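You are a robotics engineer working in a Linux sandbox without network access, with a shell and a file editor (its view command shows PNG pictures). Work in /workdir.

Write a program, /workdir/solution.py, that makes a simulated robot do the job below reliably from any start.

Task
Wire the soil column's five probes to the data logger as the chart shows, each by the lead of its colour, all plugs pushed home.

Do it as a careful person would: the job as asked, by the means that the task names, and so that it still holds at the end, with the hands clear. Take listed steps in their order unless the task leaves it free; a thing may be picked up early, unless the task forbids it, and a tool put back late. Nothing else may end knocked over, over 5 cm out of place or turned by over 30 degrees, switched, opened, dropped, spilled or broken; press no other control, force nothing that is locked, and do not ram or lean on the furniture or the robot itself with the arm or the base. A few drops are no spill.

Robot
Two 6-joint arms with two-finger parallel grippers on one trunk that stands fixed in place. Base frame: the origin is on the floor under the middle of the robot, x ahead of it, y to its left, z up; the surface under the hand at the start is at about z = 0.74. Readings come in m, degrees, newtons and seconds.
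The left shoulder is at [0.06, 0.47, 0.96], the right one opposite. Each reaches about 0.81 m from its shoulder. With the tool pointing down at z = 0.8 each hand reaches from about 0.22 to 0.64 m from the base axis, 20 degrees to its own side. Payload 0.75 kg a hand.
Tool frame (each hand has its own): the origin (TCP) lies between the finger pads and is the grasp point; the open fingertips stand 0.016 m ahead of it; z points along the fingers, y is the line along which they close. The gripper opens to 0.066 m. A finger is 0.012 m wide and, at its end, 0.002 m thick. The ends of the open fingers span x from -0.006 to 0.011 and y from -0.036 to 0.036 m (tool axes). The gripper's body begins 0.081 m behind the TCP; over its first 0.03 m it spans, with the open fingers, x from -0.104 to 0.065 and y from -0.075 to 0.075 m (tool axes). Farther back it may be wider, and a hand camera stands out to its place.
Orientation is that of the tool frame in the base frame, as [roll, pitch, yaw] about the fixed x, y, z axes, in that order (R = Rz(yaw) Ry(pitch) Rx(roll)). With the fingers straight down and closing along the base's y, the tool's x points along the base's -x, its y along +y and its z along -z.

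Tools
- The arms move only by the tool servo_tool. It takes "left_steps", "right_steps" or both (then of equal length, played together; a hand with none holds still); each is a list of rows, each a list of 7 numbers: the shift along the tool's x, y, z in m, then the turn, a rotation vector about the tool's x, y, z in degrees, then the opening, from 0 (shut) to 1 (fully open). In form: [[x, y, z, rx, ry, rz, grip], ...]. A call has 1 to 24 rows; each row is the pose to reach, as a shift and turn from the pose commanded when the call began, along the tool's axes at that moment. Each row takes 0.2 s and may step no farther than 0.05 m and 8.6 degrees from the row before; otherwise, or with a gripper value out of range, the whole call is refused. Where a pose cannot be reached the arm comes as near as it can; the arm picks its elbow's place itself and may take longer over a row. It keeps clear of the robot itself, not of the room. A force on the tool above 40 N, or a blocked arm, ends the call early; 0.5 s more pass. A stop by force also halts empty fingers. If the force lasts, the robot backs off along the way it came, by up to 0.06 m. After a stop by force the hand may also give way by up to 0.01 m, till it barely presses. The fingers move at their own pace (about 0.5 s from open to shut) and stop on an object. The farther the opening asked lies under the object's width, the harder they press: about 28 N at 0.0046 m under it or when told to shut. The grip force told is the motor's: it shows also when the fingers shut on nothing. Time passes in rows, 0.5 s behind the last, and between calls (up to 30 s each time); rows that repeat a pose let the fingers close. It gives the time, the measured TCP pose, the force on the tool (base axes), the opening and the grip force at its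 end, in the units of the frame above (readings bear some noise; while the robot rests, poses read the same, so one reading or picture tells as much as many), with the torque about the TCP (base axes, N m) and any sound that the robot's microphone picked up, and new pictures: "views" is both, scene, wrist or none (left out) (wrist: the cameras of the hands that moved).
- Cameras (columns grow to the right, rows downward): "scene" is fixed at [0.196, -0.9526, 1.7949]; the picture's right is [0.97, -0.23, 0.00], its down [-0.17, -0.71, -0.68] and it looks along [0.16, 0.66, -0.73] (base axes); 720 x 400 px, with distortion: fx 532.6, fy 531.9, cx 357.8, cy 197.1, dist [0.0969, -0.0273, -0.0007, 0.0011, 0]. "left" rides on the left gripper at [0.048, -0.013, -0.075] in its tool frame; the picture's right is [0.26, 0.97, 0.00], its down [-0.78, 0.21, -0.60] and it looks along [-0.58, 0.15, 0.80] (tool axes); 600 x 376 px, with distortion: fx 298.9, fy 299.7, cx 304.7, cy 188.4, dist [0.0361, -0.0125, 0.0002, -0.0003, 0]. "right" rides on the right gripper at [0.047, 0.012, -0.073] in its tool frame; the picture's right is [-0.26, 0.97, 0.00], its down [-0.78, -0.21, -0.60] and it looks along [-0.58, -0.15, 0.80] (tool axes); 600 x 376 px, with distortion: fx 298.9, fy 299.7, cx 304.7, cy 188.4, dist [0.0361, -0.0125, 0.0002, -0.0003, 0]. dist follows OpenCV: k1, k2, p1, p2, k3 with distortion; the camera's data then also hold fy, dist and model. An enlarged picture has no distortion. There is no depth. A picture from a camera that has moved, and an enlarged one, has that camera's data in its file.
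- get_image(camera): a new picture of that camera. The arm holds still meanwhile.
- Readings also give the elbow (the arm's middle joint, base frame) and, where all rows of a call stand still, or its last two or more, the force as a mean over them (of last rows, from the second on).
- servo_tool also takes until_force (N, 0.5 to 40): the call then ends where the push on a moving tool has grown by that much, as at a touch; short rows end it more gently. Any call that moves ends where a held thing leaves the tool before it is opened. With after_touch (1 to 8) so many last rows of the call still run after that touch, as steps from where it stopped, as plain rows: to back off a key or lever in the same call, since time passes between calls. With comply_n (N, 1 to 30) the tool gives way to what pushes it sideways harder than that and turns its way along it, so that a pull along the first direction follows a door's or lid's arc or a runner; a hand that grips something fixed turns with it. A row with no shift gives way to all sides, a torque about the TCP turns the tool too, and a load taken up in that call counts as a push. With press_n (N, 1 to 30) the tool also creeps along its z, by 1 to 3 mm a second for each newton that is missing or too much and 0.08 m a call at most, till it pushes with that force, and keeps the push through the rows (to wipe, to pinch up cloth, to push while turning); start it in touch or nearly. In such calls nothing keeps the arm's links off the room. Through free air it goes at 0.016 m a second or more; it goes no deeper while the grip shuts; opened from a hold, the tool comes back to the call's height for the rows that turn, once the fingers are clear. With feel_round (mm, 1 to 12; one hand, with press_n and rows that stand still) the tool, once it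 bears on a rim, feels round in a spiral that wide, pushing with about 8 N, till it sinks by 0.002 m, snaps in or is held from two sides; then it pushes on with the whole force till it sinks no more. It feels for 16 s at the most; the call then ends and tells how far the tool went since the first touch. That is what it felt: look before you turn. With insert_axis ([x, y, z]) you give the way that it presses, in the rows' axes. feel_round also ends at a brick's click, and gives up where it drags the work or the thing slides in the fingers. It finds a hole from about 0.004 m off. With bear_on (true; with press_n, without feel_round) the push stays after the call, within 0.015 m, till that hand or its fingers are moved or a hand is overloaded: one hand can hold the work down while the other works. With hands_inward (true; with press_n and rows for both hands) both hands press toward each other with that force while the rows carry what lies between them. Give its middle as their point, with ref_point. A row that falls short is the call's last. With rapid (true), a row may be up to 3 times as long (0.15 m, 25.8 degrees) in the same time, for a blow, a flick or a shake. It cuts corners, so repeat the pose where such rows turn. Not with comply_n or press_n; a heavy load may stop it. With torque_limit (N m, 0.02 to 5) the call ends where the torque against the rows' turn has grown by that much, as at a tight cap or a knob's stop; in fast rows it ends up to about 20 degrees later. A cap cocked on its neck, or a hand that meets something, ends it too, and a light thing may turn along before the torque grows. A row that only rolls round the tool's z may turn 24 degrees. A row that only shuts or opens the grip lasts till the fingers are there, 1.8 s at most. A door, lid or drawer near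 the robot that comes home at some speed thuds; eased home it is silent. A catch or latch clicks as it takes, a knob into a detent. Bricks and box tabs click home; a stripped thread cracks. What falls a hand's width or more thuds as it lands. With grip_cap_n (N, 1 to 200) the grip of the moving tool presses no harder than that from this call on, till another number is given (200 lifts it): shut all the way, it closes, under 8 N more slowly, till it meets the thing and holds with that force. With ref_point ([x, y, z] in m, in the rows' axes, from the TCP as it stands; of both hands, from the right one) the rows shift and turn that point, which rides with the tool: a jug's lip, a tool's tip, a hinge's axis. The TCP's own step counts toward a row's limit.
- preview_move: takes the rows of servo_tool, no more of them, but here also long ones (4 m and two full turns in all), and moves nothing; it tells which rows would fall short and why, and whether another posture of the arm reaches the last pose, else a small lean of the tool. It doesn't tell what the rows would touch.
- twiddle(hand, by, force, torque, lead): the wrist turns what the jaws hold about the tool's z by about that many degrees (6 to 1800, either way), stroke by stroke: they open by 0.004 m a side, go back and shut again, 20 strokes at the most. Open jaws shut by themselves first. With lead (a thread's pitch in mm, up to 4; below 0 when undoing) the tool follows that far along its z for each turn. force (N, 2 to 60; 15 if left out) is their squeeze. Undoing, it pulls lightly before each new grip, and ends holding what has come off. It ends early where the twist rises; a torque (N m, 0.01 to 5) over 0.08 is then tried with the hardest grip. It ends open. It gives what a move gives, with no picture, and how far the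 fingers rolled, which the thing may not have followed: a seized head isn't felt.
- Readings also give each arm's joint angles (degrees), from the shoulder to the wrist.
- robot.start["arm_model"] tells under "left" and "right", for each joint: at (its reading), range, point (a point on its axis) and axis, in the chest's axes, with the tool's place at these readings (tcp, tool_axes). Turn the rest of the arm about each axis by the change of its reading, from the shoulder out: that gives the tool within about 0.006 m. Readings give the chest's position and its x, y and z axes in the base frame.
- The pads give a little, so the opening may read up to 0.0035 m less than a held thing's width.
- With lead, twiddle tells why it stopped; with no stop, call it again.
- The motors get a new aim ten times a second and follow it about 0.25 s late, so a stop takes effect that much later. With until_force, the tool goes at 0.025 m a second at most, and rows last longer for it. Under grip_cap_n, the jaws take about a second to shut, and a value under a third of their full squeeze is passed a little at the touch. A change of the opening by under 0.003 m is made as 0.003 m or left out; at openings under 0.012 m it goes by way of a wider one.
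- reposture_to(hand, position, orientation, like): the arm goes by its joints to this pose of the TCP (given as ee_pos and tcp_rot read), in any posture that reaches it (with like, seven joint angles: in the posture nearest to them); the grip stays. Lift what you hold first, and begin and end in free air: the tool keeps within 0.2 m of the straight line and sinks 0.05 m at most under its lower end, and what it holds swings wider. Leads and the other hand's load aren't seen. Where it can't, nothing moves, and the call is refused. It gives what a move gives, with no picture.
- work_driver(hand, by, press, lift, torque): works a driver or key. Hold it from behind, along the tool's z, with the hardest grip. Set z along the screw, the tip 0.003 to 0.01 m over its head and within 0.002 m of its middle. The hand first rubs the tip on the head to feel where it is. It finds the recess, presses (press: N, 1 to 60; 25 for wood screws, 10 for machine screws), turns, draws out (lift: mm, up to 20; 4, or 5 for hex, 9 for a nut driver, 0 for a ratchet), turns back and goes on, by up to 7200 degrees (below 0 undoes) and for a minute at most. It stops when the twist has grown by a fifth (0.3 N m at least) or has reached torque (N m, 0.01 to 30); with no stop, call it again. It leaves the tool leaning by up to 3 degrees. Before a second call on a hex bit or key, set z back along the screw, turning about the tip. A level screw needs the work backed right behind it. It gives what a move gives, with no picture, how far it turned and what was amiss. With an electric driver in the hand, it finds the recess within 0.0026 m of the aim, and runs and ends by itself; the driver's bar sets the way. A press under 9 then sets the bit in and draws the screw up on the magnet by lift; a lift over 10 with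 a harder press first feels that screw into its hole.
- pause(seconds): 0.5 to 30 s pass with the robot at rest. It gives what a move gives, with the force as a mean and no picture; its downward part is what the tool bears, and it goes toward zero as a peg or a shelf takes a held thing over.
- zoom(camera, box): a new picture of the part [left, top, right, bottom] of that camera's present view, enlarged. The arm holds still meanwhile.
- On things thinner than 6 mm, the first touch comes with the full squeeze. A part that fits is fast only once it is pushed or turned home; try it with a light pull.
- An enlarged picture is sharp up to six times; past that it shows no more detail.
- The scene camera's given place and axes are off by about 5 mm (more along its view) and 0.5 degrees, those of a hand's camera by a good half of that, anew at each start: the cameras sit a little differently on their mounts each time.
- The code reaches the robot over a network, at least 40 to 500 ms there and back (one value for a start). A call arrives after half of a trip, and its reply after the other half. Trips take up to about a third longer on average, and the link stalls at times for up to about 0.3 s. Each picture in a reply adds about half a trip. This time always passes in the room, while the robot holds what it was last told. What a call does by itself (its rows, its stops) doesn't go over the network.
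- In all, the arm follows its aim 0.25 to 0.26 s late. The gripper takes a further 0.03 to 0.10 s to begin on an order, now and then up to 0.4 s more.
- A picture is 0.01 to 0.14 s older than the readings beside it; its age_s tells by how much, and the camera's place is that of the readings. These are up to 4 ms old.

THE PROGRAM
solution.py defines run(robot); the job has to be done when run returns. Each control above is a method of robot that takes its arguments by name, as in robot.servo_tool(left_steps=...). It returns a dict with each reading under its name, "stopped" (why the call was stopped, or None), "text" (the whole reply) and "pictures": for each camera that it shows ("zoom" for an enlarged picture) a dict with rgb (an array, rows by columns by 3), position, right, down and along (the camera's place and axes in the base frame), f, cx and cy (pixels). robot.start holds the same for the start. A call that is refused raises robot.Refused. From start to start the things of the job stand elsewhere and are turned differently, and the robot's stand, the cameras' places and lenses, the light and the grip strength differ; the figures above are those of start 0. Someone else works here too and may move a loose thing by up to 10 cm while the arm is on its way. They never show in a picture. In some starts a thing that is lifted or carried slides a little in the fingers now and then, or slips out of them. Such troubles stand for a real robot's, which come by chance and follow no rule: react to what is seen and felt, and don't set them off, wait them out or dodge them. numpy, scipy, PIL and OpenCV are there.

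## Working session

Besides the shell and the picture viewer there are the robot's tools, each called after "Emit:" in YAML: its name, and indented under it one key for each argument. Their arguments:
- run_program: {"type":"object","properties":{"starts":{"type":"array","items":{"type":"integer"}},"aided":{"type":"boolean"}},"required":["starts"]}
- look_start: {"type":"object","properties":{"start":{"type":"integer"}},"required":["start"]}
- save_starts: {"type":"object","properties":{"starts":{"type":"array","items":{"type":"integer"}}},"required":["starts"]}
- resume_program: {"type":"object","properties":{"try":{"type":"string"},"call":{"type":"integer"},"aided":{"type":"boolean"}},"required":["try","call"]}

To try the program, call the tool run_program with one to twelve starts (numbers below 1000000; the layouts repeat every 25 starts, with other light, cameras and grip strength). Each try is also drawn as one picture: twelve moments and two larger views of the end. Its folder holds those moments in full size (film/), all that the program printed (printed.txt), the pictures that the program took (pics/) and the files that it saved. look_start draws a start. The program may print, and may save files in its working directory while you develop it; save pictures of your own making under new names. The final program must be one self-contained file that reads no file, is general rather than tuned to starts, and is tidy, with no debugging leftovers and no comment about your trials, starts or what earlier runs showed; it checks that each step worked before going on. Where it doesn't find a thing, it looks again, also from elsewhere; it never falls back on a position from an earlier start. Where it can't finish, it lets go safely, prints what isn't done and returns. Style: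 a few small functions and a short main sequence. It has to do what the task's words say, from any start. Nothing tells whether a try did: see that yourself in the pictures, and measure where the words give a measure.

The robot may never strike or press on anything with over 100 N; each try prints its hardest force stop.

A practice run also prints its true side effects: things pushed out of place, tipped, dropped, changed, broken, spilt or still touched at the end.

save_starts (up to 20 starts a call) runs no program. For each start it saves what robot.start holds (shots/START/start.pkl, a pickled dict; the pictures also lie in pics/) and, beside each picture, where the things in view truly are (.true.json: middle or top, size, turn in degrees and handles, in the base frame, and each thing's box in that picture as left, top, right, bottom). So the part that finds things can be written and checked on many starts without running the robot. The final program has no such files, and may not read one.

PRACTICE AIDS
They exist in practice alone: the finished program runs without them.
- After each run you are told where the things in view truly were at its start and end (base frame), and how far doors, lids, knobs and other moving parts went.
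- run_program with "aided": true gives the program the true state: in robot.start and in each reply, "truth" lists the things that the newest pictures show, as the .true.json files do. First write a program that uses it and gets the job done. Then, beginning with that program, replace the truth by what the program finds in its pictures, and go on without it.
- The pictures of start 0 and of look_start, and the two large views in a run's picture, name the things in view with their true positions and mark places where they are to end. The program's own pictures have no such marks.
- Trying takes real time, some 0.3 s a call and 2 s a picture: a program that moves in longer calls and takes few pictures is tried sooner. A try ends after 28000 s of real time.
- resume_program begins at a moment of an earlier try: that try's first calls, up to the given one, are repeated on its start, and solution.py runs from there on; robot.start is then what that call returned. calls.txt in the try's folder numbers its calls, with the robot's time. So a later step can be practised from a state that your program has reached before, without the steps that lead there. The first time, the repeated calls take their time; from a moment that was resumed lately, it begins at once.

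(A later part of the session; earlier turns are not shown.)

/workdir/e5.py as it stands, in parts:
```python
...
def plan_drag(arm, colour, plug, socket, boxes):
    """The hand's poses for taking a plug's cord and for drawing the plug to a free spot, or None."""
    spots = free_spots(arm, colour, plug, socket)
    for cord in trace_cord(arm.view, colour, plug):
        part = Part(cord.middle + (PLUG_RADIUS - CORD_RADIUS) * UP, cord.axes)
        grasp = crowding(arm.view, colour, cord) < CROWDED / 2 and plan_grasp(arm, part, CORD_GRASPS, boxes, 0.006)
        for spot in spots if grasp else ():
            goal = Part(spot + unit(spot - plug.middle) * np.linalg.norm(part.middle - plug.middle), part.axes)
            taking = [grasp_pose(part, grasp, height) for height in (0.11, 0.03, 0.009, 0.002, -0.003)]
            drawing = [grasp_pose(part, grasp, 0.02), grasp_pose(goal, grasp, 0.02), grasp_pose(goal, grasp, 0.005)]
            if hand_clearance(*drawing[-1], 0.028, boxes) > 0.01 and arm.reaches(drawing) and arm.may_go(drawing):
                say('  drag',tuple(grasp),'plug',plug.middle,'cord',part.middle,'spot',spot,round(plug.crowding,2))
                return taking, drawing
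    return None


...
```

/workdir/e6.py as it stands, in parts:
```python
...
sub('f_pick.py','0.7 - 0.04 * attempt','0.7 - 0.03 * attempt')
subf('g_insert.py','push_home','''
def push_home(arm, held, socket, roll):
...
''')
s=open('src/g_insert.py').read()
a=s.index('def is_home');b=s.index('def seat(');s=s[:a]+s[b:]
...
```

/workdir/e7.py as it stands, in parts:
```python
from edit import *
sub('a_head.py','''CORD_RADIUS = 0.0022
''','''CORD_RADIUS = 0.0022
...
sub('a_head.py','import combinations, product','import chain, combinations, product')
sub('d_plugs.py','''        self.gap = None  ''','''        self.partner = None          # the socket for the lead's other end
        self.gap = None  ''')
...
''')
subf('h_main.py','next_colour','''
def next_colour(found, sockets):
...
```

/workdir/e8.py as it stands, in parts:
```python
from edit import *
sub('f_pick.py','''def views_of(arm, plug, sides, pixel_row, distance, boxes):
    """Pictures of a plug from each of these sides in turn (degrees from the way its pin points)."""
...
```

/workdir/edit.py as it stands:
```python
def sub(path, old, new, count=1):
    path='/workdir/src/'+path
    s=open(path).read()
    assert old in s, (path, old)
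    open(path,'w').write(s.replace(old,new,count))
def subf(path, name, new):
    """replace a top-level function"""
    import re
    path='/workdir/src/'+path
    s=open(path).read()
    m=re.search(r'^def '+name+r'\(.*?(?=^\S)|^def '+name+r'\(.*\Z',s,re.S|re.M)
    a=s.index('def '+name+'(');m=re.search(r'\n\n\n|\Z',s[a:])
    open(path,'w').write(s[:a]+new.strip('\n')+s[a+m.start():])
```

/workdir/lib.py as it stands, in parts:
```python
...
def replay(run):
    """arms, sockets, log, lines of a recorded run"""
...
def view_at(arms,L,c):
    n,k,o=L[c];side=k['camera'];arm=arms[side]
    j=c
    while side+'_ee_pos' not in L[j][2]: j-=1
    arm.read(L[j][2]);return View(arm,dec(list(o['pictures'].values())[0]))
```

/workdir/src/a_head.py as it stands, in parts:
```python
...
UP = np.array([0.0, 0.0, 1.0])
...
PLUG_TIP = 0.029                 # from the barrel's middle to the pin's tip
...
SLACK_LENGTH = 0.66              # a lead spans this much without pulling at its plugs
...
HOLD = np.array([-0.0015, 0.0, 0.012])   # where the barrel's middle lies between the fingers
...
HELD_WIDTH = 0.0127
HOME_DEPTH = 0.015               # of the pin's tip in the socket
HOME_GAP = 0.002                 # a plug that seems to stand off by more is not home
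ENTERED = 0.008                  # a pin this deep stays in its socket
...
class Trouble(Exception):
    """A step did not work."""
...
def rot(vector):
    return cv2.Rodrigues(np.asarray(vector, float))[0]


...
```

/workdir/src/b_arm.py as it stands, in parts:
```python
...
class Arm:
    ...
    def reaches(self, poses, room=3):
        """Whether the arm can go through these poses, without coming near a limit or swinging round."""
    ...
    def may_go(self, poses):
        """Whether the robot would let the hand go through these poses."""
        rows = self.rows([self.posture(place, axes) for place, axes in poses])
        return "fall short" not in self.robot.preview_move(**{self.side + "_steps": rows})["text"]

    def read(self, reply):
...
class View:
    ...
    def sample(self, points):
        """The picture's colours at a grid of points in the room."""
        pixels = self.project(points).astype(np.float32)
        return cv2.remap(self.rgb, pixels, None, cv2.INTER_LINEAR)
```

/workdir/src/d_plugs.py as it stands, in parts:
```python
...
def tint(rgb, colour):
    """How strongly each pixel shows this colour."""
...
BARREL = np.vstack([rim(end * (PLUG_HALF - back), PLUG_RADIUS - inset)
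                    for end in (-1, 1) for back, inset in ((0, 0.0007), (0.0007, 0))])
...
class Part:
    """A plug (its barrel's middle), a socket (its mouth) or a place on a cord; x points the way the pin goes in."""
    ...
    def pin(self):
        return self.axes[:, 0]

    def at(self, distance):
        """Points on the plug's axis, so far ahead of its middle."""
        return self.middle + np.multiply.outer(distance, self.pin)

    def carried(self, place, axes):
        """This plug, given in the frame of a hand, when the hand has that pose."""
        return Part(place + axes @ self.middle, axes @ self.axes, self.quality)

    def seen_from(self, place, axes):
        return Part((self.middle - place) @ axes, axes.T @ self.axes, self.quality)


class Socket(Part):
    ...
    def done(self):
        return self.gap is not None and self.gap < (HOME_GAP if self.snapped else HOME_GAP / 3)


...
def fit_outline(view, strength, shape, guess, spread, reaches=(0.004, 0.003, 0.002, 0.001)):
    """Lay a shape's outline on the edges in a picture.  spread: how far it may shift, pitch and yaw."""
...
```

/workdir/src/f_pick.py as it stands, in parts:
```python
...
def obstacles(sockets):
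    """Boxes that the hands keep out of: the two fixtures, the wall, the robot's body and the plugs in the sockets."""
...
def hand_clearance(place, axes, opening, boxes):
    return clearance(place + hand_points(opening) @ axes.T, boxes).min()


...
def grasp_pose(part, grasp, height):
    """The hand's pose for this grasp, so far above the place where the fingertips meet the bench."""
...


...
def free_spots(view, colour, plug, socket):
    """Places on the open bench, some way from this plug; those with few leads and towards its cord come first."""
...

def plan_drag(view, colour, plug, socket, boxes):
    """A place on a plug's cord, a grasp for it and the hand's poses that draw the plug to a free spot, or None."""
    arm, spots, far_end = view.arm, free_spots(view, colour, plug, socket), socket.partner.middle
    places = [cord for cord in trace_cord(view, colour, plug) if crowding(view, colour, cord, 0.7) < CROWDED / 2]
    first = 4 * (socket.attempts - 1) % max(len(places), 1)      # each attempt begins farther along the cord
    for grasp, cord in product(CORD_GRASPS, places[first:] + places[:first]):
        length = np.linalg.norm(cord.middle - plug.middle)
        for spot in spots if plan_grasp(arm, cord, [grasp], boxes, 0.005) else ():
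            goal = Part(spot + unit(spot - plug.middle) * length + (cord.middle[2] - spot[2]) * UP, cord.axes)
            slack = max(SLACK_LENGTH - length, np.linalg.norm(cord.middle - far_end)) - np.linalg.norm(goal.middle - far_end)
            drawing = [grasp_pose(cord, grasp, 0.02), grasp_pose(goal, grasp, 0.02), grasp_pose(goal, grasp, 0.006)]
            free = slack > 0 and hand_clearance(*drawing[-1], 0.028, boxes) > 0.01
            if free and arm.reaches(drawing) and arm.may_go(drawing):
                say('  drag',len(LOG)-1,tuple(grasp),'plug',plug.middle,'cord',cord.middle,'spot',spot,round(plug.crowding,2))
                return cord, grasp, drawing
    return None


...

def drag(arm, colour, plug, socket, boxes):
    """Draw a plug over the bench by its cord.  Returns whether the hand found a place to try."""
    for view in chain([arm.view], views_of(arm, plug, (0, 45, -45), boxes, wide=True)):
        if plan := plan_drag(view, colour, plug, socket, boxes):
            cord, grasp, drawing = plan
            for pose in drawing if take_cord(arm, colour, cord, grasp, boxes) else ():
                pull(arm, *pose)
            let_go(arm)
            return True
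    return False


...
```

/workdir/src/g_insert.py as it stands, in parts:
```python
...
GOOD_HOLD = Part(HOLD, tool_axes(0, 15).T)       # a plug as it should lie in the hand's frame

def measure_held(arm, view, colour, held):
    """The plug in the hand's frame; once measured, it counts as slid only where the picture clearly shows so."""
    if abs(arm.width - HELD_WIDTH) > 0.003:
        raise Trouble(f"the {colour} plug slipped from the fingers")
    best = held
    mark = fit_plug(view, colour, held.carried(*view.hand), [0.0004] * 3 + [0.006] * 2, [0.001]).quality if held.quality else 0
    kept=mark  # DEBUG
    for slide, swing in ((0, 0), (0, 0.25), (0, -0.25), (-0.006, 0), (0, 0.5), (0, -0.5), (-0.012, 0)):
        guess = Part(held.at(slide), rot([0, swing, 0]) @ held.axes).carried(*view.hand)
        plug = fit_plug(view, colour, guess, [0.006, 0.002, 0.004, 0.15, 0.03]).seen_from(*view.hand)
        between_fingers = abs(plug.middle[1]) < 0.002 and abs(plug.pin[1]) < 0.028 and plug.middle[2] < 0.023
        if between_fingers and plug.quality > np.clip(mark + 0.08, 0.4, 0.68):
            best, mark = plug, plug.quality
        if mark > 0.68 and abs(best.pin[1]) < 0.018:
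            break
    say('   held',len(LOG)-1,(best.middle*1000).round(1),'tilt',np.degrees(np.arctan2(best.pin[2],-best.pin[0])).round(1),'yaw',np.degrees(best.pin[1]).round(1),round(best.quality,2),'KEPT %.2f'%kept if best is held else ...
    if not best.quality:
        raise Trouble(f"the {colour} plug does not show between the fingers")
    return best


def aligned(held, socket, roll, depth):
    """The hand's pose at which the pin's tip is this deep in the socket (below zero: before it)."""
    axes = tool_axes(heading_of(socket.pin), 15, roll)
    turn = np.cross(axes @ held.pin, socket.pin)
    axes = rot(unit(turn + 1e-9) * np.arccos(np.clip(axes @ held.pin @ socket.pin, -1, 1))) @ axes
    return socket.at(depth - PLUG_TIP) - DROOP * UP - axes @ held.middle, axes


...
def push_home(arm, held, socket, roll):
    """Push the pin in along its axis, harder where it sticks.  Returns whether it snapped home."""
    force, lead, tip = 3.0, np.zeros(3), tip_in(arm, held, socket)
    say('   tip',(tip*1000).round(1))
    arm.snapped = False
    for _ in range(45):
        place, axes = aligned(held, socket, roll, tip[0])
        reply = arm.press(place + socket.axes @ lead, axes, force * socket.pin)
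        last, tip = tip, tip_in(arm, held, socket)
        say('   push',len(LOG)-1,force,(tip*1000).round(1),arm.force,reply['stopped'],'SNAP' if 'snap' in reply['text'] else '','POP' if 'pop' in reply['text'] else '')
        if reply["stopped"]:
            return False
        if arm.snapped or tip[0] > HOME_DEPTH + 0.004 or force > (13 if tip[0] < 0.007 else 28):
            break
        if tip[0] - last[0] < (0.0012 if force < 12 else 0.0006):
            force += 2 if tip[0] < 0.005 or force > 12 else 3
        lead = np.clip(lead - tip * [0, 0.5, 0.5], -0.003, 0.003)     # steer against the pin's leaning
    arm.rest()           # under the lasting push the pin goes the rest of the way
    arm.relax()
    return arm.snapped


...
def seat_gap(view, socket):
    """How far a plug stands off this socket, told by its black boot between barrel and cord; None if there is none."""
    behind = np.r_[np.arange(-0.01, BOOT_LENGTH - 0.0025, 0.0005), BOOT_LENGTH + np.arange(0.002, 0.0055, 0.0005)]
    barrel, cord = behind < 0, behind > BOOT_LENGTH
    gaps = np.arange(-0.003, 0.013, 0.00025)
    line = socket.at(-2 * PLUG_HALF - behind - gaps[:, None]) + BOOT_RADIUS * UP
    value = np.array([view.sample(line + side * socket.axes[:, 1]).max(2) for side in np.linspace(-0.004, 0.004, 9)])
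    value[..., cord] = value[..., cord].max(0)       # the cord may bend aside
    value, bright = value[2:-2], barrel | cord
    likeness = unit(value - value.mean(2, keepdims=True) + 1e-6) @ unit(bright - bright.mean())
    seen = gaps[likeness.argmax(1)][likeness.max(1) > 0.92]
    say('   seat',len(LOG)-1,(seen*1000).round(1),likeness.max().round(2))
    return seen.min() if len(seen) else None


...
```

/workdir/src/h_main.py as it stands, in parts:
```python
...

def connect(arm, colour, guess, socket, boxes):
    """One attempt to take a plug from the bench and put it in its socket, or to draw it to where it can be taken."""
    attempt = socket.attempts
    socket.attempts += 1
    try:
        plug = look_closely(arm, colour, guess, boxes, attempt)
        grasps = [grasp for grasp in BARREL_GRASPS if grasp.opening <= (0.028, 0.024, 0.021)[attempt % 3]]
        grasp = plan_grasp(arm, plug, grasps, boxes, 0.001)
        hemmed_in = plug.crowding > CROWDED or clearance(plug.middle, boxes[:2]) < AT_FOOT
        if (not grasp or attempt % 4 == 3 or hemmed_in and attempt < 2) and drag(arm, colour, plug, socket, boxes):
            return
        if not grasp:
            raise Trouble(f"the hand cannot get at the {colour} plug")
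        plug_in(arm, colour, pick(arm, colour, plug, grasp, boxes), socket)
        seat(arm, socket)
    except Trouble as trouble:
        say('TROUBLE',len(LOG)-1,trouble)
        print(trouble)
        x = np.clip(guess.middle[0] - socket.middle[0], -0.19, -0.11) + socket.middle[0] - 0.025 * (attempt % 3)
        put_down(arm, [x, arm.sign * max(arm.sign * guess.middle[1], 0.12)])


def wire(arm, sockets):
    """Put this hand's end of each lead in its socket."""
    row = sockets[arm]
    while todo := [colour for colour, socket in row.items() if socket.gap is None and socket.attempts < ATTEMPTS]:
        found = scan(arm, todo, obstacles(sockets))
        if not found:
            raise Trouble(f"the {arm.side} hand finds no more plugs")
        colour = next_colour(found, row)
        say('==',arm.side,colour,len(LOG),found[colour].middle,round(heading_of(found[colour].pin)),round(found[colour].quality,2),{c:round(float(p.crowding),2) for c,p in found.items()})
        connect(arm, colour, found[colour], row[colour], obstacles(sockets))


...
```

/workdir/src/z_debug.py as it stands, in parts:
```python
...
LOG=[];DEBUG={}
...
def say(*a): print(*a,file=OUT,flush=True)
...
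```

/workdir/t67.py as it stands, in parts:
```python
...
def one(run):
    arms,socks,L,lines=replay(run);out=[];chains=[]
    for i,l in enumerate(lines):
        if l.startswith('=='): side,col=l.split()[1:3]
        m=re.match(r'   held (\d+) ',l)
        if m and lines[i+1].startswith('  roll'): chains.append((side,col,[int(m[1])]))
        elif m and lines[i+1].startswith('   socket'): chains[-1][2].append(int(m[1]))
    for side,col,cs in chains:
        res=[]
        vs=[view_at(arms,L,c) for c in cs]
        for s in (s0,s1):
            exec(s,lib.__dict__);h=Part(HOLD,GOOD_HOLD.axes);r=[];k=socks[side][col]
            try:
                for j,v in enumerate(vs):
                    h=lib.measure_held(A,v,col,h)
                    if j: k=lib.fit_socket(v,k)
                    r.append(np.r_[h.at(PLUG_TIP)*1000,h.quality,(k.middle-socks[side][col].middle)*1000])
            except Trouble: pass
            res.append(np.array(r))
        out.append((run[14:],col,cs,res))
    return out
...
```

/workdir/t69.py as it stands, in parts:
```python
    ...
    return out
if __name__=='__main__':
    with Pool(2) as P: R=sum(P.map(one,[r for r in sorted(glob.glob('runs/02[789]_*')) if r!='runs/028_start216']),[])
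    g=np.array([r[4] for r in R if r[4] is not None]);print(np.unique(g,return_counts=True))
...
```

View /workdir/v/a.png

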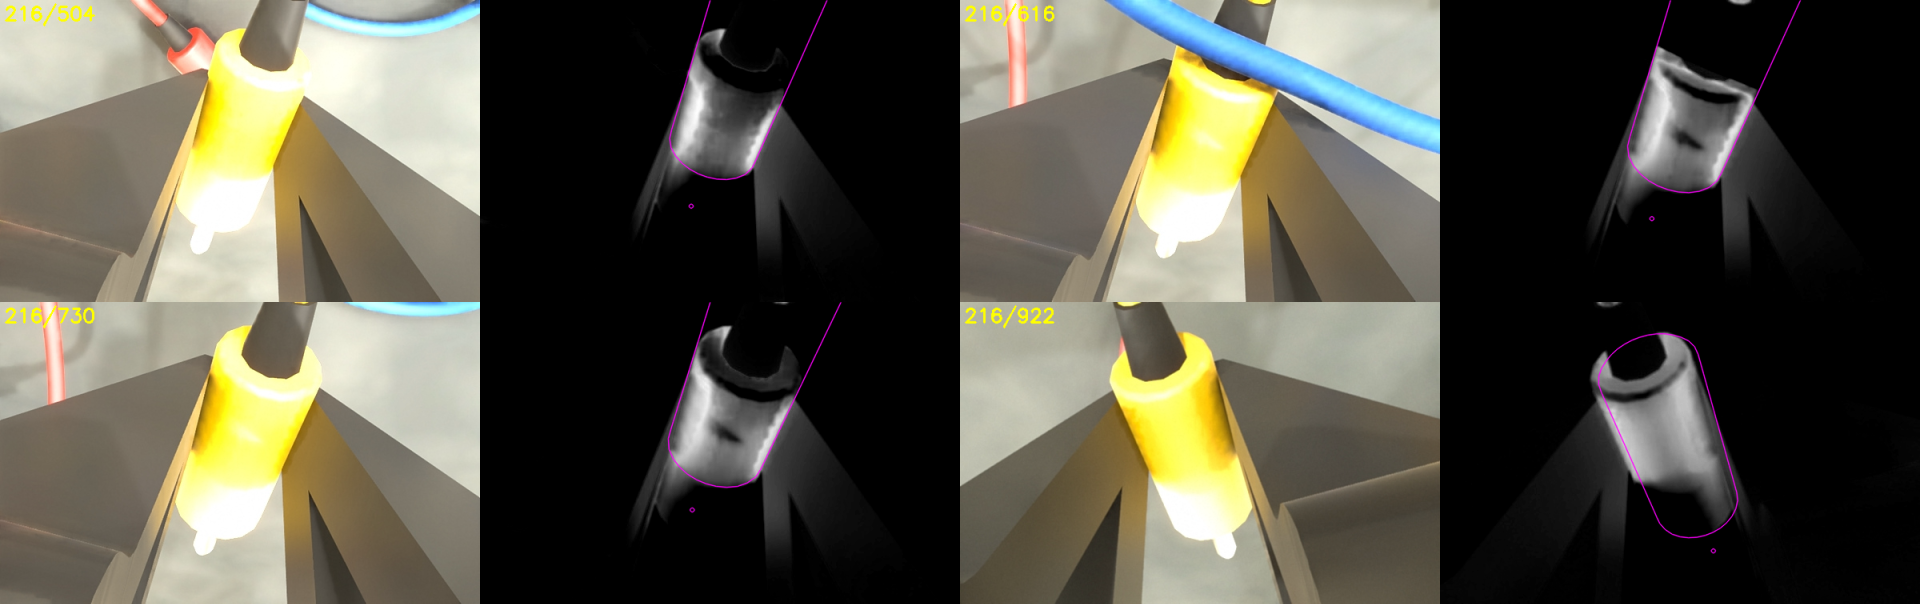

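```bash
cd /workdir; grep -n "held\|TROUBLE\|^==" runs/029_start216/out.txt | cut -c1-170 | head -90
```

```text
32:== left red 122 [0.4949 0.2485 0.7465] 88 1.0 {'red': 0.0, 'yellow': 0.0, 'green': 0.0, 'blue': 0.0, 'white': 0.0}
47:   held 149 [-1.5  0.  12. ] tilt 15.1 yaw -0.0 0.0 KEPT 0.00
48:TROUBLE 149 the red plug does not show between the fingers
58:== left blue 166 [0.4177 0.4069 0.7457] 94 0.89 {'red': 0.0, 'yellow': 0.0, 'green': 0.0, 'blue': 0.0, 'white': 0.0}
73:   held 192 [-1.1  0.1 10.4] tilt 15.2 yaw 0.5 0.64 
77:   held 200 [-1.1  0.1 10.4] tilt 15.2 yaw 0.5 0.64 KEPT 0.45
80:   held 206 [-1.1  0.1 10.4] tilt 15.2 yaw 0.5 0.64 KEPT 0.36
110:== left white 244 [0.391  0.3057 0.7461] 88 0.98 {'red': 0.0, 'yellow': 0.0, 'green': 0.0, 'white': 0.0}
125:   held 271 [-1.7  0.1 11. ] tilt 14.8 yaw 0.3 0.72 
129:   held 279 [-1.7  0.1 11. ] tilt 14.8 yaw 0.3 0.72 KEPT 0.62
132:   held 285 [-1.7  0.1 11. ] tilt 14.8 yaw 0.3 0.72 KEPT 0.66
146:   held 309 [-1.7  0.1 11. ] tilt 14.8 yaw 0.3 0.72 KEPT 0.47
150:   held 317 [-1.5 -0.3 10.7] tilt 13.3 yaw 0.1 0.7 
154:   held 325 [-1.9  0.2 11.4] tilt 11.5 yaw 0.3 0.69 
157:   held 331 [-1.9  0.2 11.4] tilt 11.5 yaw 0.3 0.69 KEPT 0.67
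171:   held 351 [-1.9  0.2 11.4] tilt 11.5 yaw 0.3 0.69 KEPT 0.55
175:   held 359 [-1.5  0.3 10.7] tilt 10.9 yaw -0.3 0.7 
179:   held 368 [-1.5  0.3 10.7] tilt 10.9 yaw -0.3 0.7 KEPT 0.62
182:   held 375 [-1.5  0.3 10.7] tilt 10.9 yaw -0.3 0.7 KEPT 0.61
196:   held 392 [-1.5  0.3 10.7] tilt 10.9 yaw -0.3 0.7 KEPT 0.53
199:TROUBLE 394 the white plug would not go in
208:== left green 408 [0.3316 0.3869 0.7454] 87 0.92 {'red': 0.0, 'yellow': 0.0, 'green': 0.0, 'white': 0.08}
223:   held 434 [-2.7  0.3 10.9] tilt 15.6 yaw 0.2 0.69 
227:   held 440 [-2.5  0.2 10.9] tilt 15.2 yaw 0.5 0.72 
230:   held 445 [-2.7  0.2 10.7] tilt 15.5 yaw 0.4 0.72 
252:== left yellow 477 [0.5303 0.4122 0.7456] 89 0.94 {'red': 0.0, 'yellow': 0.0, 'white': 0.08}
268:   held 504 [11.4  0.4 11.1] tilt 9.8 yaw -1.3 0.44 
270:TROUBLE 504 the yellow plug sits badly in the fingers
279:== left red 521 [0.4993 0.3374 0.7461] 105 1.0 {'red': 0.0, 'yellow': 0.0, 'white': 0.08}
296:   held 546 [-2.3 -0.  10.2] tilt 16.9 yaw -0.5 0.69 
300:   held 553 [-2.5  0.7 11.5] tilt 13.7 yaw 0.0 0.7 
303:   held 557 [-2.7  0.5 11.8] tilt 13.4 yaw 0.1 0.73 
328:== left yellow 591 [0.4796 0.4312 0.7459] 62 0.91 {'yellow': 0.0, 'white': 0.0}
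343:   held 616 [11.4 -0.   7.3] tilt 10.5 yaw -1.2 0.44 
344:TROUBLE 616 another cord hangs on the yellow plug
353:== left white 631 [0.4024 0.3126 0.7461] 60 0.91 {'yellow': 0.0, 'white': 0.01}
369:   held 653 [-1.4  0.2 10.5] tilt 15.3 yaw 0.5 0.73 
373:   held 662 [-1.4  0.2 10.5] tilt 15.3 yaw 0.5 0.73 KEPT 0.67
376:   held 667 [-1.6  0.2 10.9] tilt 14.5 yaw 0.5 0.69 
405:== left yellow 707 [0.4548 0.4372 0.7457] 85 0.91 {'yellow': 0.0}
420:   held 730 [11.5  0.1  7.1] tilt 12.6 yaw -1.5 0.45 
422:TROUBLE 730 the yellow plug sits badly in the fingers
432:== left yellow 749 [0.403  0.4414 0.7452] 78 1.0 {'yellow': 0.0}
450:== left yellow 789 [0.3616 0.374  0.7454] 85 0.92 {'yellow': 0.0}
465:   held 812 [-1.5  0.3 12. ] tilt 16.5 yaw -0.9 0.52 
469:   held 821 [-1.5  0.3 12. ] tilt 16.5 yaw -0.9 0.52 KEPT 0.59
472:   held 827 [-1.5  0.3 12. ] tilt 16.5 yaw -0.9 0.52 KEPT 0.56
506:== right yellow 895 [ 0.4826 -0.2205  0.7452] -108 1.0 {'red': 0.0, 'yellow': 0.01, 'green': 0.0, 'white': 0.0, 'blue': 0.0}
522:   held 922 [-2.2  0.  12. ] tilt 15.3 yaw -0.0 0.0 KEPT 0.00
523:TROUBLE 922 the yellow plug does not show between the fingers
538:== right green 971 [ 0.2847 -0.3346  0.7453] -67 1.0 {'red': 0.0, 'yellow': 0.15, 'green': 0.0, 'white': 0.0, 'blue': 0.0}
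553:   held 995 [-2.4 -1.  11.3] tilt 14.2 yaw -0.4 0.75 
557:   held 1004 [-2.3 -0.8 11.5] tilt 14.0 yaw -0.5 0.75 
560:   held 1011 [-2.4 -0.8 11.3] tilt 14.4 yaw -0.5 0.75 
586:== right red 1073 [ 0.4693 -0.2971  0.7455] -80 1.0 {'red': 0.0, 'yellow': 0.21, 'white': 0.0, 'blue': 0.0}
601:   held 1102 [-1.1 -0.9 11.2] tilt 13.7 yaw -1.0 0.78 
605:   held 1110 [-0.4 -0.3 10.5] tilt 15.6 yaw -0.8 0.69 
608:   held 1115 [-0.3 -0.5 10.8] tilt 15.5 yaw -0.7 0.73 
637:== right blue 1183 [0.4469 0.017  0.745 ] -38 0.86 {'yellow': 0.15, 'white': 0.0, 'blue': 0.0}
653:   held 1209 [-1.7 -1.  13.8] tilt 12.6 yaw -0.6 0.73 
657:   held 1216 [-1.2 -0.6 13.6] tilt 13.7 yaw -0.5 0.78 
660:   held 1223 [-0.6 -0.8 13.4] tilt 14.0 yaw -0.3 0.72 
682:== right white 1255 [ 0.3691 -0.382   0.7455] -98 0.86 {'yellow': 0.17, 'white': 0.0}
697:   held 1281 [-3.2 -0.7 10.5] tilt 14.0 yaw -1.0 0.73 
701:   held 1289 [-3.2 -0.7 10.5] tilt 14.0 yaw -1.0 0.73 KEPT 0.55
704:   held 1295 [-3.2 -0.7 10.5] tilt 14.0 yaw -1.0 0.73 KEPT 0.45
717:   held 1312 [-3.2 -0.7 10.5] tilt 14.0 yaw -1.0 0.73 KEPT 0.48
721:   held 1319 [-3.  -0.4 10.5] tilt 13.8 yaw -0.7 0.75 
725:   held 1327 [-3.  -0.4 10.5] tilt 13.8 yaw -0.7 0.75 KEPT 0.53
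728:   held 1332 [-3.  -0.4 10.5] tilt 13.8 yaw -0.7 0.75 KEPT 0.48
750:   held 1354 [-2.1 -0.3  9.7] tilt 12.0 yaw -1.1 0.66 
770:== right yellow 1391 [ 0.4683 -0.2453  0.7455] -112 0.98 {'yellow': 0.19}
795:== right yellow 1443 [ 0.3695 -0.1054  0.7455] -175 1.0 {'yellow': 0.0}
813:   held 1469 [-1.2 -0.6 10.6] tilt 8.7 yaw 0.2 0.53 
817:   held 1477 [-0.7 -0.5 10. ] tilt 10.2 yaw -0.3 0.77 
820:   held 1484 [-1.  -0.3 10.1] tilt 10.1 yaw -0.2 0.75 
```

```bash
cd /workdir; cp -r src src_bak_e8; cat > e9.py <<'EOF'
from edit import *
sub('a_head.py','HOME_GAP = 0.002                 #','HOME_GAP = 0.0012                #')
sub('d_plugs.py','HOME_GAP / 3','HOME_GAP / 2')
sub('g_insert.py','''    return seen.min() if len(seen) else None
''','''    if len(seen):
        return seen.min()
    mouth = view.sample(socket.middle + np.outer(np.linspace(-0.007, 0.009, 33), UP)[None]).max(2)
    bare = 0.0005 * np.sum(mouth < 0.4 * mouth.max())        # a plug that is home hides the black disc
    say('   bare',bare)
    return bare if bare < 0.0075 else None
''')
sub('g_insert.py','''    """How far a plug stands off this socket, told by its black boot between barrel and cord; None if there is none."""''',
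'''    """How far a plug stands off this socket, told by its black boot or else by the socket's disc; None if there is none."""''')
subf('g_insert.py','measure_held','''
def measure_held(arm, view, colour, held):
    """The plug in the hand's frame; once measured, it counts as slid only where the picture clearly shows so."""
    if abs(arm.width - HELD_WIDTH) > 0.003:
        raise Trouble(f"the {colour} plug slipped from the fingers")
    plain, glare = tint(view.rgb, colour), 20 * (view.rgb.max(2).astype(np.float32) - 245)
    images = [cv2.GaussianBlur(image, (0, 0), 0.7) for image in (plain, np.maximum(plain, glare))]
    best, mark = held, 0
    if held.quality:
        tight = [0.0004] * 3 + [0.006] * 2
        mark = max(fit_outline(view, image, BARREL, held.carried(*view.hand), tight, [0.001]).quality for image in images)
    kept=mark  # DEBUG
    starts = (0, 0), (0, 0.25), (0, -0.25), (-0.006, 0), (0, 0.5), (0, -0.5), (-0.012, 0)
    for (slide, swing), image in product(starts, images):
        guess = Part(held.at(slide), rot([0, swing, 0]) @ held.axes).carried(*view.hand)
        plug = fit_outline(view, image, BARREL, guess, [0.006, 0.002, 0.004, 0.15, 0.03]).seen_from(*view.hand)
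        between_fingers = abs(plug.middle[1]) < 0.002 and abs(plug.pin[1]) < 0.028 and plug.middle[2] < 0.023
        if between_fingers and plug.quality > np.clip(mark + 0.08, 0.4, 0.68):
            best, mark = plug, plug.quality
        if mark > 0.68 and abs(best.pin[1]) < 0.018:
            break
    say('   held',len(LOG)-1,(best.middle*1000).round(1),'tilt',np.degrees(np.arctan2(best.pin[2],-best.pin[0])).round(1),'yaw',np.degrees(best.pin[1]).round(1),round(best.quality,2),'KEPT %.2f'%kept if best is held else '')
    if not best.quality:
        raise Trouble(f"the {colour} plug does not show between the fingers")
    return best
''')
EOF
python e9.py
cat > t70.py <<'EOF'
from lib import *
import lib,sys
from multiprocessing import Pool
lib.say=lambda *a:None
class A: width=HELD_WIDTH
def fn(t): return t[t.index('def measure_held'):t.index('def aligned')]
s0=fn(open('src_bak_e8/g_insert.py').read());s1=fn(open('src/g_insert.py').read())
def one(run):
    arms,socks,L,lines=replay(run);out=[];chains=[]
    for i,l in enumerate(lines):
        if l.startswith('=='): side,col=l.split()[1:3]
        m=re.match(r'   held (\d+) ',l)
        if m and (lines[i+1].startswith('  roll') or lines[i+1].startswith('TROUBLE')): chains.append((side,col,[int(m[1])]))
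        elif m and lines[i+1].startswith('   socket'): chains[-1][2].append(int(m[1]))
    for side,col,cs in chains:
        res=[]
        vs=[view_at(arms,L,c) for c in cs]
        for s in (s0,s1):
            exec(s,lib.__dict__);h=Part(HOLD,GOOD_HOLD.axes);r=[]
            try:
                for j,v in enumerate(vs):
                    h=lib.measure_held(A,v,col,h)
                    r.append(np.r_[h.at(PLUG_TIP)*1000,h.quality])
            except Trouble: pass
            res.append(np.array(r).reshape(-1,4))
        out.append((run[14:],col,cs,res))
    return out
if __name__=='__main__':
    with Pool(4) as P: R=sum(P.map(one,sorted(glob.glob('runs/029_*'))+glob.glob('runs/028_start216'),1),[])
    for run,col,cs,(a,b) in R:
        if len(a)!=len(b) or len(a) and np.abs(a[-1,:3]-b[-1,:3]).max()>0.9:
            print(run,col,cs,'old',a[:,[0,2,3]].round(2).tolist(),'new',b[:,[0,2,3]].round(2).tolist())
    for i in (0,1):
        j=np.array([np.abs(np.diff(r[3][i][:,:3],axis=0)).max() for r in R if len(r[3][i])>1]);print(len(j),np.percentile(j,[50,80,90,95]).round(2),(j>1.5).sum())
EOF
nproc; time python t70.py; sed -n 125,199p runs/029_start216/out.txt | grep -v " l to " | cut -c1-150
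```

```text
2
216 red [149] old [[-18.3, 13.45, 0.41]] new [[-30.09, 17.55, 0.78]]
216 blue [192, 200, 206] old [[-29.2, 18.03, 0.64], [-29.2, 18.03, 0.64], [-29.2, 18.03, 0.64]] new [[-30.98, 18.96, 0.75], [-30.98, 18.96, 0.75], [-30.98, 18.96, 0.75]]
216 yellow [504] old [[-31.57, 35.4, 0.5]] new [[-29.67, 18.32, 0.61]]
216 yellow [616] old [[-29.31, 30.16, 0.48]] new [[-29.42, 18.69, 0.7]]
216 yellow [730] old [[-16.81, 13.37, 0.45]] new [[-29.83, 18.17, 0.75]]
216 yellow [812, 821, 827] old [] new [[-29.81, 19.16, 0.84], [-29.81, 19.16, 0.84], [-29.81, 19.16, 0.84]]
216 yellow [922] old [[-21.66, 31.76, 0.58]] new [[-29.67, 18.12, 0.7]]
127 [0.41 0.68 0.95 1.22] 3
128 [0.41 0.66 0.9  1.31] 4
   held 271 [-1.7  0.1 11. ] tilt 14.8 yaw 0.3 0.72 
  roll -30
   held 279 [-1.7  0.1 11. ] tilt 14.8 yaw 0.3 0.72 KEPT 0.62
   socket [ 0.2  0.3 -0.2] 1.0
   held 285 [-1.7  0.1 11. ] tilt 14.8 yaw 0.3 0.72 KEPT 0.66
   socket [ 0.7  0.1 -0.3] 0.81
   tip [-1.9  0.2 -1.8]
   push 289 3.0 [-0.1  1.4 -1.5] [-9.6  3.5  1.9] None  
   push 290 3.0 [-0.1  0.8 -2. ] [-16.9   9.5   2.2] None  
   push 291 5.0 [ 0.1  0.8 -2.2] [-15.5   6.9   2.2] None  
   push 292 7.0 [ 0.2  0.8 -2.2] [-16.4   7.7   2. ] None  
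   push 293 9.0 [ 0.3  0.7 -2.2] [-22.2   9.7   1.7] None  
   push 294 11.0 [ 0.3  0.7 -2.2] [-21.7  10.    2.9] None  
   push 295 13.0 [ 0.   0.2 -2.4] [-26.2  11.9   2.9] None  
   push 296 15.0 [ 0.1  0.2 -2.5] [-17.1   2.9   3.5] None  
   held 309 [-1.7  0.1 11. ] tilt 14.8 yaw 0.3 0.72 KEPT 0.47
  entered 0.0 [-2.4 -2.3]
   held 317 [-1.5 -0.3 10.7] tilt 13.3 yaw 0.1 0.7 
  roll -30
   held 325 [-1.9  0.2 11.4] tilt 11.5 yaw 0.3 0.69 
   socket [ 0.5  0.4 -0.2] 1.0
   held 331 [-1.9  0.2 11.4] tilt 11.5 yaw 0.3 0.69 KEPT 0.67
   socket [-0.2 -0.1 -0.1] 1.0
   tip [-2.   0.6 -0.9]
   push 335 3.0 [ 1.   2.9 -0.8] [-12.9   7.6   2.6] None  
   push 336 3.0 [ 1.1  0.2 -2.3] [-17.7  10.1   3.1] None  
   push 337 5.0 [ 1.1  0.1 -2.5] [-16.5   8.2   2.4] None  
   push 338 7.0 [ 1.1  0.  -2.5] [-7.4  2.8  1.5] None  
   push 339 9.0 [ 1.1  0.  -2.4] [-19.8   8.9  -0.1] None  
   push 340 11.0 [ 1.2 -0.  -2.6] [-6.5 -0.5  1.8] None  
   push 341 13.0 [ 1.3 -0.4 -3.4] [-4.3 -5.3  3.2] None  
   push 342 15.0 [ 1.2 -0.2 -3.7] [-20.5   5.   -0.9] None  
   held 351 [-1.9  0.2 11.4] tilt 11.5 yaw 0.3 0.69 KEPT 0.55
  entered 1.1 [-0.3 -3.7]
   held 359 [-1.5  0.3 10.7] tilt 10.9 yaw -0.3 0.7 
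  roll -25
   held 368 [-1.5  0.3 10.7] tilt 10.9 yaw -0.3 0.7 KEPT 0.62
   socket [ 0.6  0.3 -0.5] 1.0
   held 375 [-1.5  0.3 10.7] tilt 10.9 yaw -0.3 0.7 KEPT 0.61
   socket [-0.1  0.1  0.1] 1.0
   tip [-0.7 -0.8 -1.9]
   push 379 3.0 [ 0.7  0.8 -3.2] [-14.3   8.8   2. ] None  
   push 380 3.0 [ 0.7  0.8 -3.4] [-15.5   9.7   1.7] None  
   push 381 5.0 [ 0.8  0.5 -3.8] [-1.7 -3.5  2.6] None  
   push 382 7.0 [ 1.   0.3 -4. ] [-20.1  10.4   0.9] None  
   push 383 9.0 [ 0.7  0.3 -4. ] [-3.  -3.1  3.4] None  
   push 384 11.0 [ 0.8  0.2 -4. ] [-15.8   5.1   1.7] None  
   push 385 13.0 [ 0.9  0.1 -4.4] [-4.6 -5.8  3. ] None  
   push 386 15.0 [ 1.   0.4 -4.7] [-17.1   3.1   1.5] None  
   held 392 [-1.5  0.3 10.7] tilt 10.9 yaw -0.3 0.7 KEPT 0.53
  entered 0.7 [-0.7 -3.4]
TROUBLE 394 the white plug would not go in
real	0m53.248s
user	1m25.807s
sys	0m1.902s
```

```bash
cd /workdir; cat > t71.py <<'EOF'
import glob,re,numpy as np
rows=[]
for r in sorted(glob.glob('runs/02[789]_*')):
    L=open(r+'/out.txt').read().split('\n')
    for i,l in enumerate(L):
        if l.startswith('   tip '):
            t=np.array(re.search(r'\[(.*)\]',l)[1].split(),float)
            if t[0]>3: continue
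            j=i+1;P=[]
            while L[j].startswith('   push'): P.append(np.array(re.search(r'\[([^\]]*)\]',L[j])[1].split(),float));j+=1
            rows.append((r[5:],*t,P[-1][0]>6, *P[0]))
a=np.array([r[1:] for r in rows],float)
print(len(a),a[:,3].mean())
for lo,hi in ((-9,-1.5),(-1.5,-1),(-1,-.5),(-.5,0),(0,.5),(.5,1),(1,1.5),(1.5,9)):
    m=(a[:,2]>=lo)&(a[:,2]<hi);n=(a[:,1]>=lo)&(a[:,1]<hi);print(lo,hi,'z',m.sum(),(a[m,3]==0).sum(),'y',n.sum(),(a[n,3]==0).sum())
for r in rows:
    if not r[4]: print(r[0],[float(x) for x in r[1:]])
EOF
python t71.py; sed -n 133,136p runs/029_start216/out.txt | cut -c1-200; grep -n "drag" -B2 -A12 runs/029_start232/out.txt | cut -c1-190 | tail -50
```

```text
371 0.9514824797843666
-9 -1.5 z 42 7 y 7 1
-1.5 -1 z 58 4 y 28 1
-1 -0.5 z 71 4 y 63 5
-0.5 0 z 62 1 y 80 5
0 0.5 z 68 1 y 91 3
0.5 1 z 35 0 y 57 2
1 1.5 z 20 0 y 31 1
1.5 9 z 15 1 y 14 0
027_start103 [-1.6, -0.5, -0.8, 0.0, -0.6, -1.5, -0.5]
027_start111 [-2.7, -0.8, -1.5, 0.0, -1.5, -2.7, -1.5]
027_start119 [-1.5, -0.5, -2.4, 0.0, 1.3, -3.1, -1.4]
027_start119 [-1.8, -0.7, 0.2, 0.0, 1.4, -2.4, 1.0]
027_start119 [-1.9, -0.6, -1.7, 0.0, 0.9, -4.2, -1.5]
028_start201 [1.6, -1.9, 2.7, 0.0, 1.7, -2.3, 2.5]
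028_start210 [-1.9, -0.5, -1.9, 0.0, -0.1, -2.0, -0.9]
028_start217 [0.2, -0.8, -0.5, 0.0, 1.2, -0.4, -0.1]
028_start217 [0.3, 0.1, -0.7, 0.0, 0.7, 0.3, -0.2]
028_start217 [-1.6, -1.3, -1.0, 0.0, 0.7, -4.5, -0.6]
028_start217 [-2.3, -0.5, -2.0, 0.0, 0.2, -2.5, -1.9]
029_start216 [-1.9, 0.2, -1.8, 0.0, -0.1, 1.4, -1.5]
029_start216 [-2.0, 0.6, -0.9, 0.0, 1.0, 2.9, -0.8]
029_start216 [-0.7, -0.8, -1.9, 0.0, 0.7, 0.8, -3.2]
029_start216 [0.9, 0.8, -1.7, 0.0, 1.2, 0.7, -2.4]
029_start218 [-2.2, 0.3, -1.5, 0.0, 0.4, -2.0, -0.9]
029_start232 [-3.1, -0.5, -1.4, 0.0, -0.4, -2.3, -0.6]
029_start234 [-0.3, 1.1, -1.5, 0.0, 0.7, 1.4, -1.6]
   socket [ 0.7  0.1 -0.3] 0.81
   286 l to [0.5484 0.0436 0.7997] err [ 1.   1.4 -2. ] [ 0.2  0.2 -0.2] F [-10.4   7.6   1.7] w 0.0124 t 414.0  []
   287 l to [0.5534 0.0436 0.7997] err [ 1.   1.9 -1.7] [0.3 0.2 0. ] F [-10.4   7.6   2. ] w 0.0124 t 415.0  []
   288 l to [0.5564 0.0435 0.7997] err [ 0.1 -0.  -1.6] [0.  0.4 0.4] F [-10.2   7.2   2. ] w 0.0124 t 416.0  []
473-   852 r to [ 0.33 -0.27  0.98] err [-1.4  0.4  3. ] [ 0.4 -0.1  0.1] F [6.5 4.6 0.8] w 0.0659 t 957.3  []
474-== right red 857 [ 0.3762 -0.2899  0.7458] -84 1.0 {'red': 0.0, 'blue': 0.13}
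--
492-   882 r to [ 0.4276 -0.2035  0.8702] err [2.3 2.4 1.4] [ 0.5 -0.6 -0.1] F [-5.4 -3.8 -0.2] w 0.0659 t 1002.7  []
493-  close 887 [([0.381, -0.255, 0.745], -94, -0.01, 0.88)]
494:  drag 890 (0, 0, 10, 0.016, 0.0022) plug [ 0.3806 -0.2552  0.7452] cord [ 0.3882 -0.1676  0.7422] spot [ 0.3347 -0.2024  0.7452] 0.14
495-   891 r to [ 0.389  -0.1642  0.8686] err [ 1.8  1.1 -2.9] [-0.3 -0.5 -0.2] F [ 7.2  7.4 -1.1] w 0.0159 t 1009.9  []
496-   892 r to [ 0.389  -0.1642  0.7936] err [0.3 2.8 2.9] [ 0.5 -0.5  0.1] F [2.3 2.4 2.4] w 0.0159 t 1011.5  []
497-  cordhover 894 [ 2.6 -0.6  0. ] 0.0
498-   896 r to [ 0.3916 -0.1647  0.7836] err [ 1.2  0.5 -0.3] [ 0.3 -0.2  0.3] F [-6.2 -5.5  1.7] w 0.0159 t 1013.5  []
499-   897 r to [ 0.3916 -0.1647  0.7686] err [ 2.1  0.9 -0.5] [ 0.3 -0.4  0.4] F [2.1 1.4 2.4] w 0.0159 t 1014.3  []
500-   898 r to [ 0.3916 -0.1647  0.7616] err [ 0.4  0.8 -1.8] [ 0.  -0.1 -0. ] F [2.1 1.  2. ] w 0.0159 t 1015.1  []
501-   899 r to [ 0.3916 -0.1647  0.7556] err [-0.2  0.5  0.8] [ 0.1 -0.2  0.1] F [ 2.9  2.6 11.7] w 0.0159 t 1015.8  []
502-  cordgrip 0.0022 [-5.9 -1.8 12.2]
503-   901 r to [ 0.389  -0.1642  0.7786] err [-2.3 -3.3 -6.3] [-0.7  0.8 -0.1] F [ 6.5  6.4 -3.4] w 0.0022 t 1017.6  []
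504-   902 r to [ 0.2777 -0.1326  0.7786] err [ 8.2 -4.1  3.4] [ 0.  -0.9 -0.6] F [12.7  5.  -2.6] w 0.0019 t 1019.4  []
505-   903 r to [ 0.2777 -0.1326  0.7646] err [5.1 1.6 6.7] [ 0.9 -1.2 -0. ] F [ 6.7 -5.3  3.9] w 0.0019 t 1020.2  []
506-   906 r to [ 0.2926 -0.1285  0.8148] err [-1.6 -2.7 -4.8]  F [ 5.8 -4.2 -5.2] w 0.0229 t 1024.7  []
--
590-   1059 r to [ 0.3764 -0.2043  0.8695] err [-1.1  1.3  2.4] [0.2 0.1 0.1] F [-0.6 -0.2  2.1] w 0.0659 t 1203.8  []
591-  close 1063 [([0.356, -0.271, 0.745], -69, -0.01, 0.91)]
592:  drag 1066 (0, 0, 10, 0.016, 0.0022) plug [ 0.3556 -0.2708  0.745 ] cord [ 0.3401 -0.236   0.7422] spot [ 0.4082 -0.1519  0.745 ] 0.0
593-   1067 r to [ 0.3386 -0.2328  0.8686] err [ 0.8  1.5 -0.2] [ 0.3 -0.3  0.2] F [ 6.2  5.7 -2.4] w 0.0155 t 1210.5  []
594-   1068 r to [ 0.3386 -0.2328  0.7936] err [1.  1.6 2.5] [ 0.3 -0.2  0.1] F [0.9 1.4 2.7] w 0.0155 t 1212.1  []
595-  cordhover 1074 [2.5 1.1 0. ] 0.0
596-   1076 r to [ 0.341  -0.2316  0.7836] err [-1.3  0.4 -0.9] [0.1 0.1 0.2] F [-4.4 -3.7  2. ] w 0.0155 t 1218.3  []
597-   1077 r to [ 0.341  -0.2316  0.7686] err [ 0.4  1.  -0.5] [ 0.2 -0.1 -0. ] F [-4.  -4.3  2.3] w 0.0155 t 1219.1  []
598-   1078 r to [ 0.341  -0.2316  0.7616] err [ 1.7  0.2 -1.4] [ 0.  -0.2  0.2] F [0.7 0.9 1.7] w 0.0155 t 1220.0  []
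599-   1079 r to [ 0.341  -0.2316  0.7556] err [ 0.7 -0.8  0.8] [-0.3 -0.1 -0.1] F [-2.1 -2.5 11.7] w 0.0159 t 1220.8  []
600-  cordgrip 0.0019 [-2.4 -3.5 15.1]
601-   1081 r to [ 0.3386 -0.2328  0.7786] err [-0.4 -0.2 -3.8] [-0.1  0.2 -0.3] F [ 4.8  5.5 -3.7] w 0.0019 t 1222.6  []
602-   1082 r to [ 0.4222 -0.1137  0.7786] err [-0.6 -1.5 -0.4] [-0.4  0.2  0. ] F [-5.4 -9.2  0.7] w 0.0019 t 1225.5  []
603-   1083 r to [ 0.4222 -0.1137  0.7646] err [0.4 0.1 1.4] [0.  0.1 0.3] F [1.8 0.8 2.8] w 0.0019 t 1226.3  []
604-   1086 r to [ 0.4191 -0.1065  0.8093] err [-3.5 -1.9 -5.4]  F [-1.3 -1.2 -4.7] w 0.0237 t 1229.6  []
--
608-   1094 r to [ 0.303  -0.1313  0.8688] err [0.8 0.3 4.1] [ 0.6 -1.  -0. ] F [-3.2 -5.6  0.8] w 0.0655 t 1244.4  []
609-  close 1100 [([0.301, -0.202, 0.745], -54, -0.01, 0.91)]
610:  drag 1103 (0, 0, 10, 0.016, 0.0022) plug [ 0.3008 -0.2016  0.7454] cord [ 0.2774 -0.1717  0.7422] spot [ 0.2984 -0.0965  0.7454] 0.0
611-   1104 r to [ 0.2753 -0.1688  0.8686] err [1.2 0.2 0.6] [ 0.2 -0.5  0. ] F [ 4.2  5.8 -1.3] w 0.0155 t 1252.8  []
612-   1105 r to [ 0.2753 -0.1688  0.7936] err [2.  1.2 2.7] [ 0.2 -0.5  0.4] F [1.2 2.3 2.4] w 0.0155 t 1254.4  []
613-  cordhover 1108 [0.8 0.6 0. ] 0.0
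614-   1110 r to [ 0.2761 -0.1682  0.7836] err [-0.3 -0.4 -0.3] [ 0.  -0.2 -0.2] F [1.5 1.7 3.2] w 0.0155 t 1257.6  []
615-   1111 r to [ 0.2761 -0.1682  0.7686] err [ 0.8  0.9 -0.9] [ 0.  -0.1  0.2] F [-3.6 -3.6  3. ] w 0.0155 t 1258.3  []
616-   1112 r to [ 0.2761 -0.1682  0.7616] err [ 0.4 -0.  -0.7] [-0.  0. -0.] F [1.3 2.1 2.5] w 0.0155 t 1259.1  []
617-   1113 r to [ 0.2761 -0.1682  0.7556] err [-0.1 -0.8  0.9] [-0.1  0.2 -0.1] F [-1.6 -2.  12.4] w 0.0155 t 1259.9  []
618-  cordgrip 0.0022 [-2.4 -1.4 13.9]
619-   1115 r to [ 0.2753 -0.1688  0.7786] err [-2.2 -1.8 -4.3] [-0.1  0.1 -0. ] F [ 2.9  4.9 -3.7] w 0.0019 t 1261.7  []
620-   1116 r to [ 0.2955 -0.0554  0.7786] err [-0.4 -3.5 -1.4] [-0.7  0.  -0.2] F [-4.5 -8.9  0.3] w 0.0019 t 1264.0  []
621-   1117 r to [ 0.2955 -0.0554  0.7646] err [-0.6 -1.4  0.3] [-0.4  0.1 -0.2] F [-4.4 -7.9  2.8] w 0.0019 t 1264.8  []
622-   1120 r to [ 0.2903 -0.0479  0.8086] err [-0.6 -1.2 -4.5]  F [-0.4 -1.8 -4.1] w 0.0237 t 1268.0  []
```

```bash
cd /workdir; cat > e10.py <<'EOF'
from edit import *
sub('g_insert.py','''    for _ in range(45):
        place, axes''','''    for _ in range(45):
        lead = np.clip(lead - tip * [0, 0.5, 0.5], -0.003, 0.003)     # steer against the pin's leaning
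        place, axes''')
sub('g_insert.py','''else 3
        lead = np.clip(lead - tip * [0, 0.5, 0.5], -0.003, 0.003)     # steer against the pin's leaning
''','''else 3
''')
sub('f_pick.py','''def plan_drag(view, colour, plug, socket, boxes):
    """A place on a plug's cord, a grasp for it and the hand's poses that draw the plug to a free spot, or None."""
    arm, spots, far_end = view.arm, free_spots(view, colour, plug, socket), socket.partner.middle
''','''def strains(start, goal, socket):
    """Whether a hand that skims the bench between these places might draw this socket's plugged lead taut."""
    before, after = (np.linalg.norm(place - [socket.middle, socket.partner.middle], axis=1).sum() for place in (start, goal))
    plugged = socket.gap is not None and socket.partner.gap is not None
    return plugged and before < SLACK_LENGTH + 0.04 and after > max(SLACK_LENGTH - 0.04, before)


def plan_drag(view, colour, plug, row, boxes):
    """A place on a plug's cord, a grasp for it and the hand's poses that draw the plug to a free spot, or None."""
    arm, socket = view.arm, row[colour]
    spots, far_end = free_spots(view, colour, plug, socket), socket.partner.middle
''')
sub('f_pick.py','''            drawing = [grasp_pose(cord''','''            if slack < 0 or any(strains(cord.middle, goal.middle, other) for other in row.values()):
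                continue
            drawing = [grasp_pose(cord''')
sub('f_pick.py','''            free = slack > 0 and hand_clearance(*drawing[-1], 0.028, boxes) > 0.01
            if free and arm.reaches(drawing) and arm.may_go(drawing):''','''            if hand_clearance(*drawing[-1], 0.028, boxes) > 0.01 and arm.reaches(drawing) and arm.may_go(drawing):''')
sub('f_pick.py','def drag(arm, colour, plug, socket, boxes):','def drag(arm, colour, plug, row, boxes):')
sub('f_pick.py','plan_drag(view, colour, plug, socket, boxes):\n            cord','plan_drag(view, colour, plug, row, boxes):\n            cord')
sub('h_main.py','def connect(arm, colour, guess, socket, boxes):','def connect(arm, colour, guess, row, boxes):')
sub('h_main.py','''    attempt = socket.attempts
''','''    socket, attempt = row[colour], row[colour].attempts
''')
sub('h_main.py','drag(arm, colour, plug, socket, boxes)','drag(arm, colour, plug, row, boxes)')
sub('h_main.py','connect(arm, colour, found[colour], row[colour], obstacles(sockets))','connect(arm, colour, found[colour], row, obstacles(sockets))')
EOF
python e10.py; cat t48.py
```

```text
from lib import *
import lib,sys
lib.say=print
def test(run,side,col,seated,calls,att=1):
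    arms,socks,L,lines=replay('runs/'+run)
    S={arms[s]:socks[s] for s in arms}
    for s in socks.values():
        for k in s: s[k]=Socket(s[k].middle,s[k].axes)
    for k in COLOURS: socks['right'][k].partner=socks['left'][k];socks['left'][k].partner=socks['right'][k]
    for k in seated: socks[side][k].gap=0
    socks[side][col].attempts=att
    B=obstacles(S);v=view_at(arms,L,calls[0]);p=max(find_plugs(v,col,B),key=lambda p:p.quality)
    for c in calls:
        v=view_at(arms,L,c);arm=v.arm;n=[0]
        def may(p): n[0]+=1;return True
        arm.may_go=may;arm.view=v
        t=time.time();r=plan_drag(v,col,p,socks[side][col],B);print(run,c,len(trace_cord(v,col,p)),r and r[2][-1][0],n,round(time.time()-t,2))
test('027_start107','left','blue',(),(144,152,158,166))
test('027_start107','left','blue',('red','yellow','green','white'),(561,567,570,575))
for a in (1,2,3): test('027_start103','left','red',('blue','yellow','green','white'),(1484,1489,1493,1499),a)
test('025_start16','right','blue',(),(606,))
```

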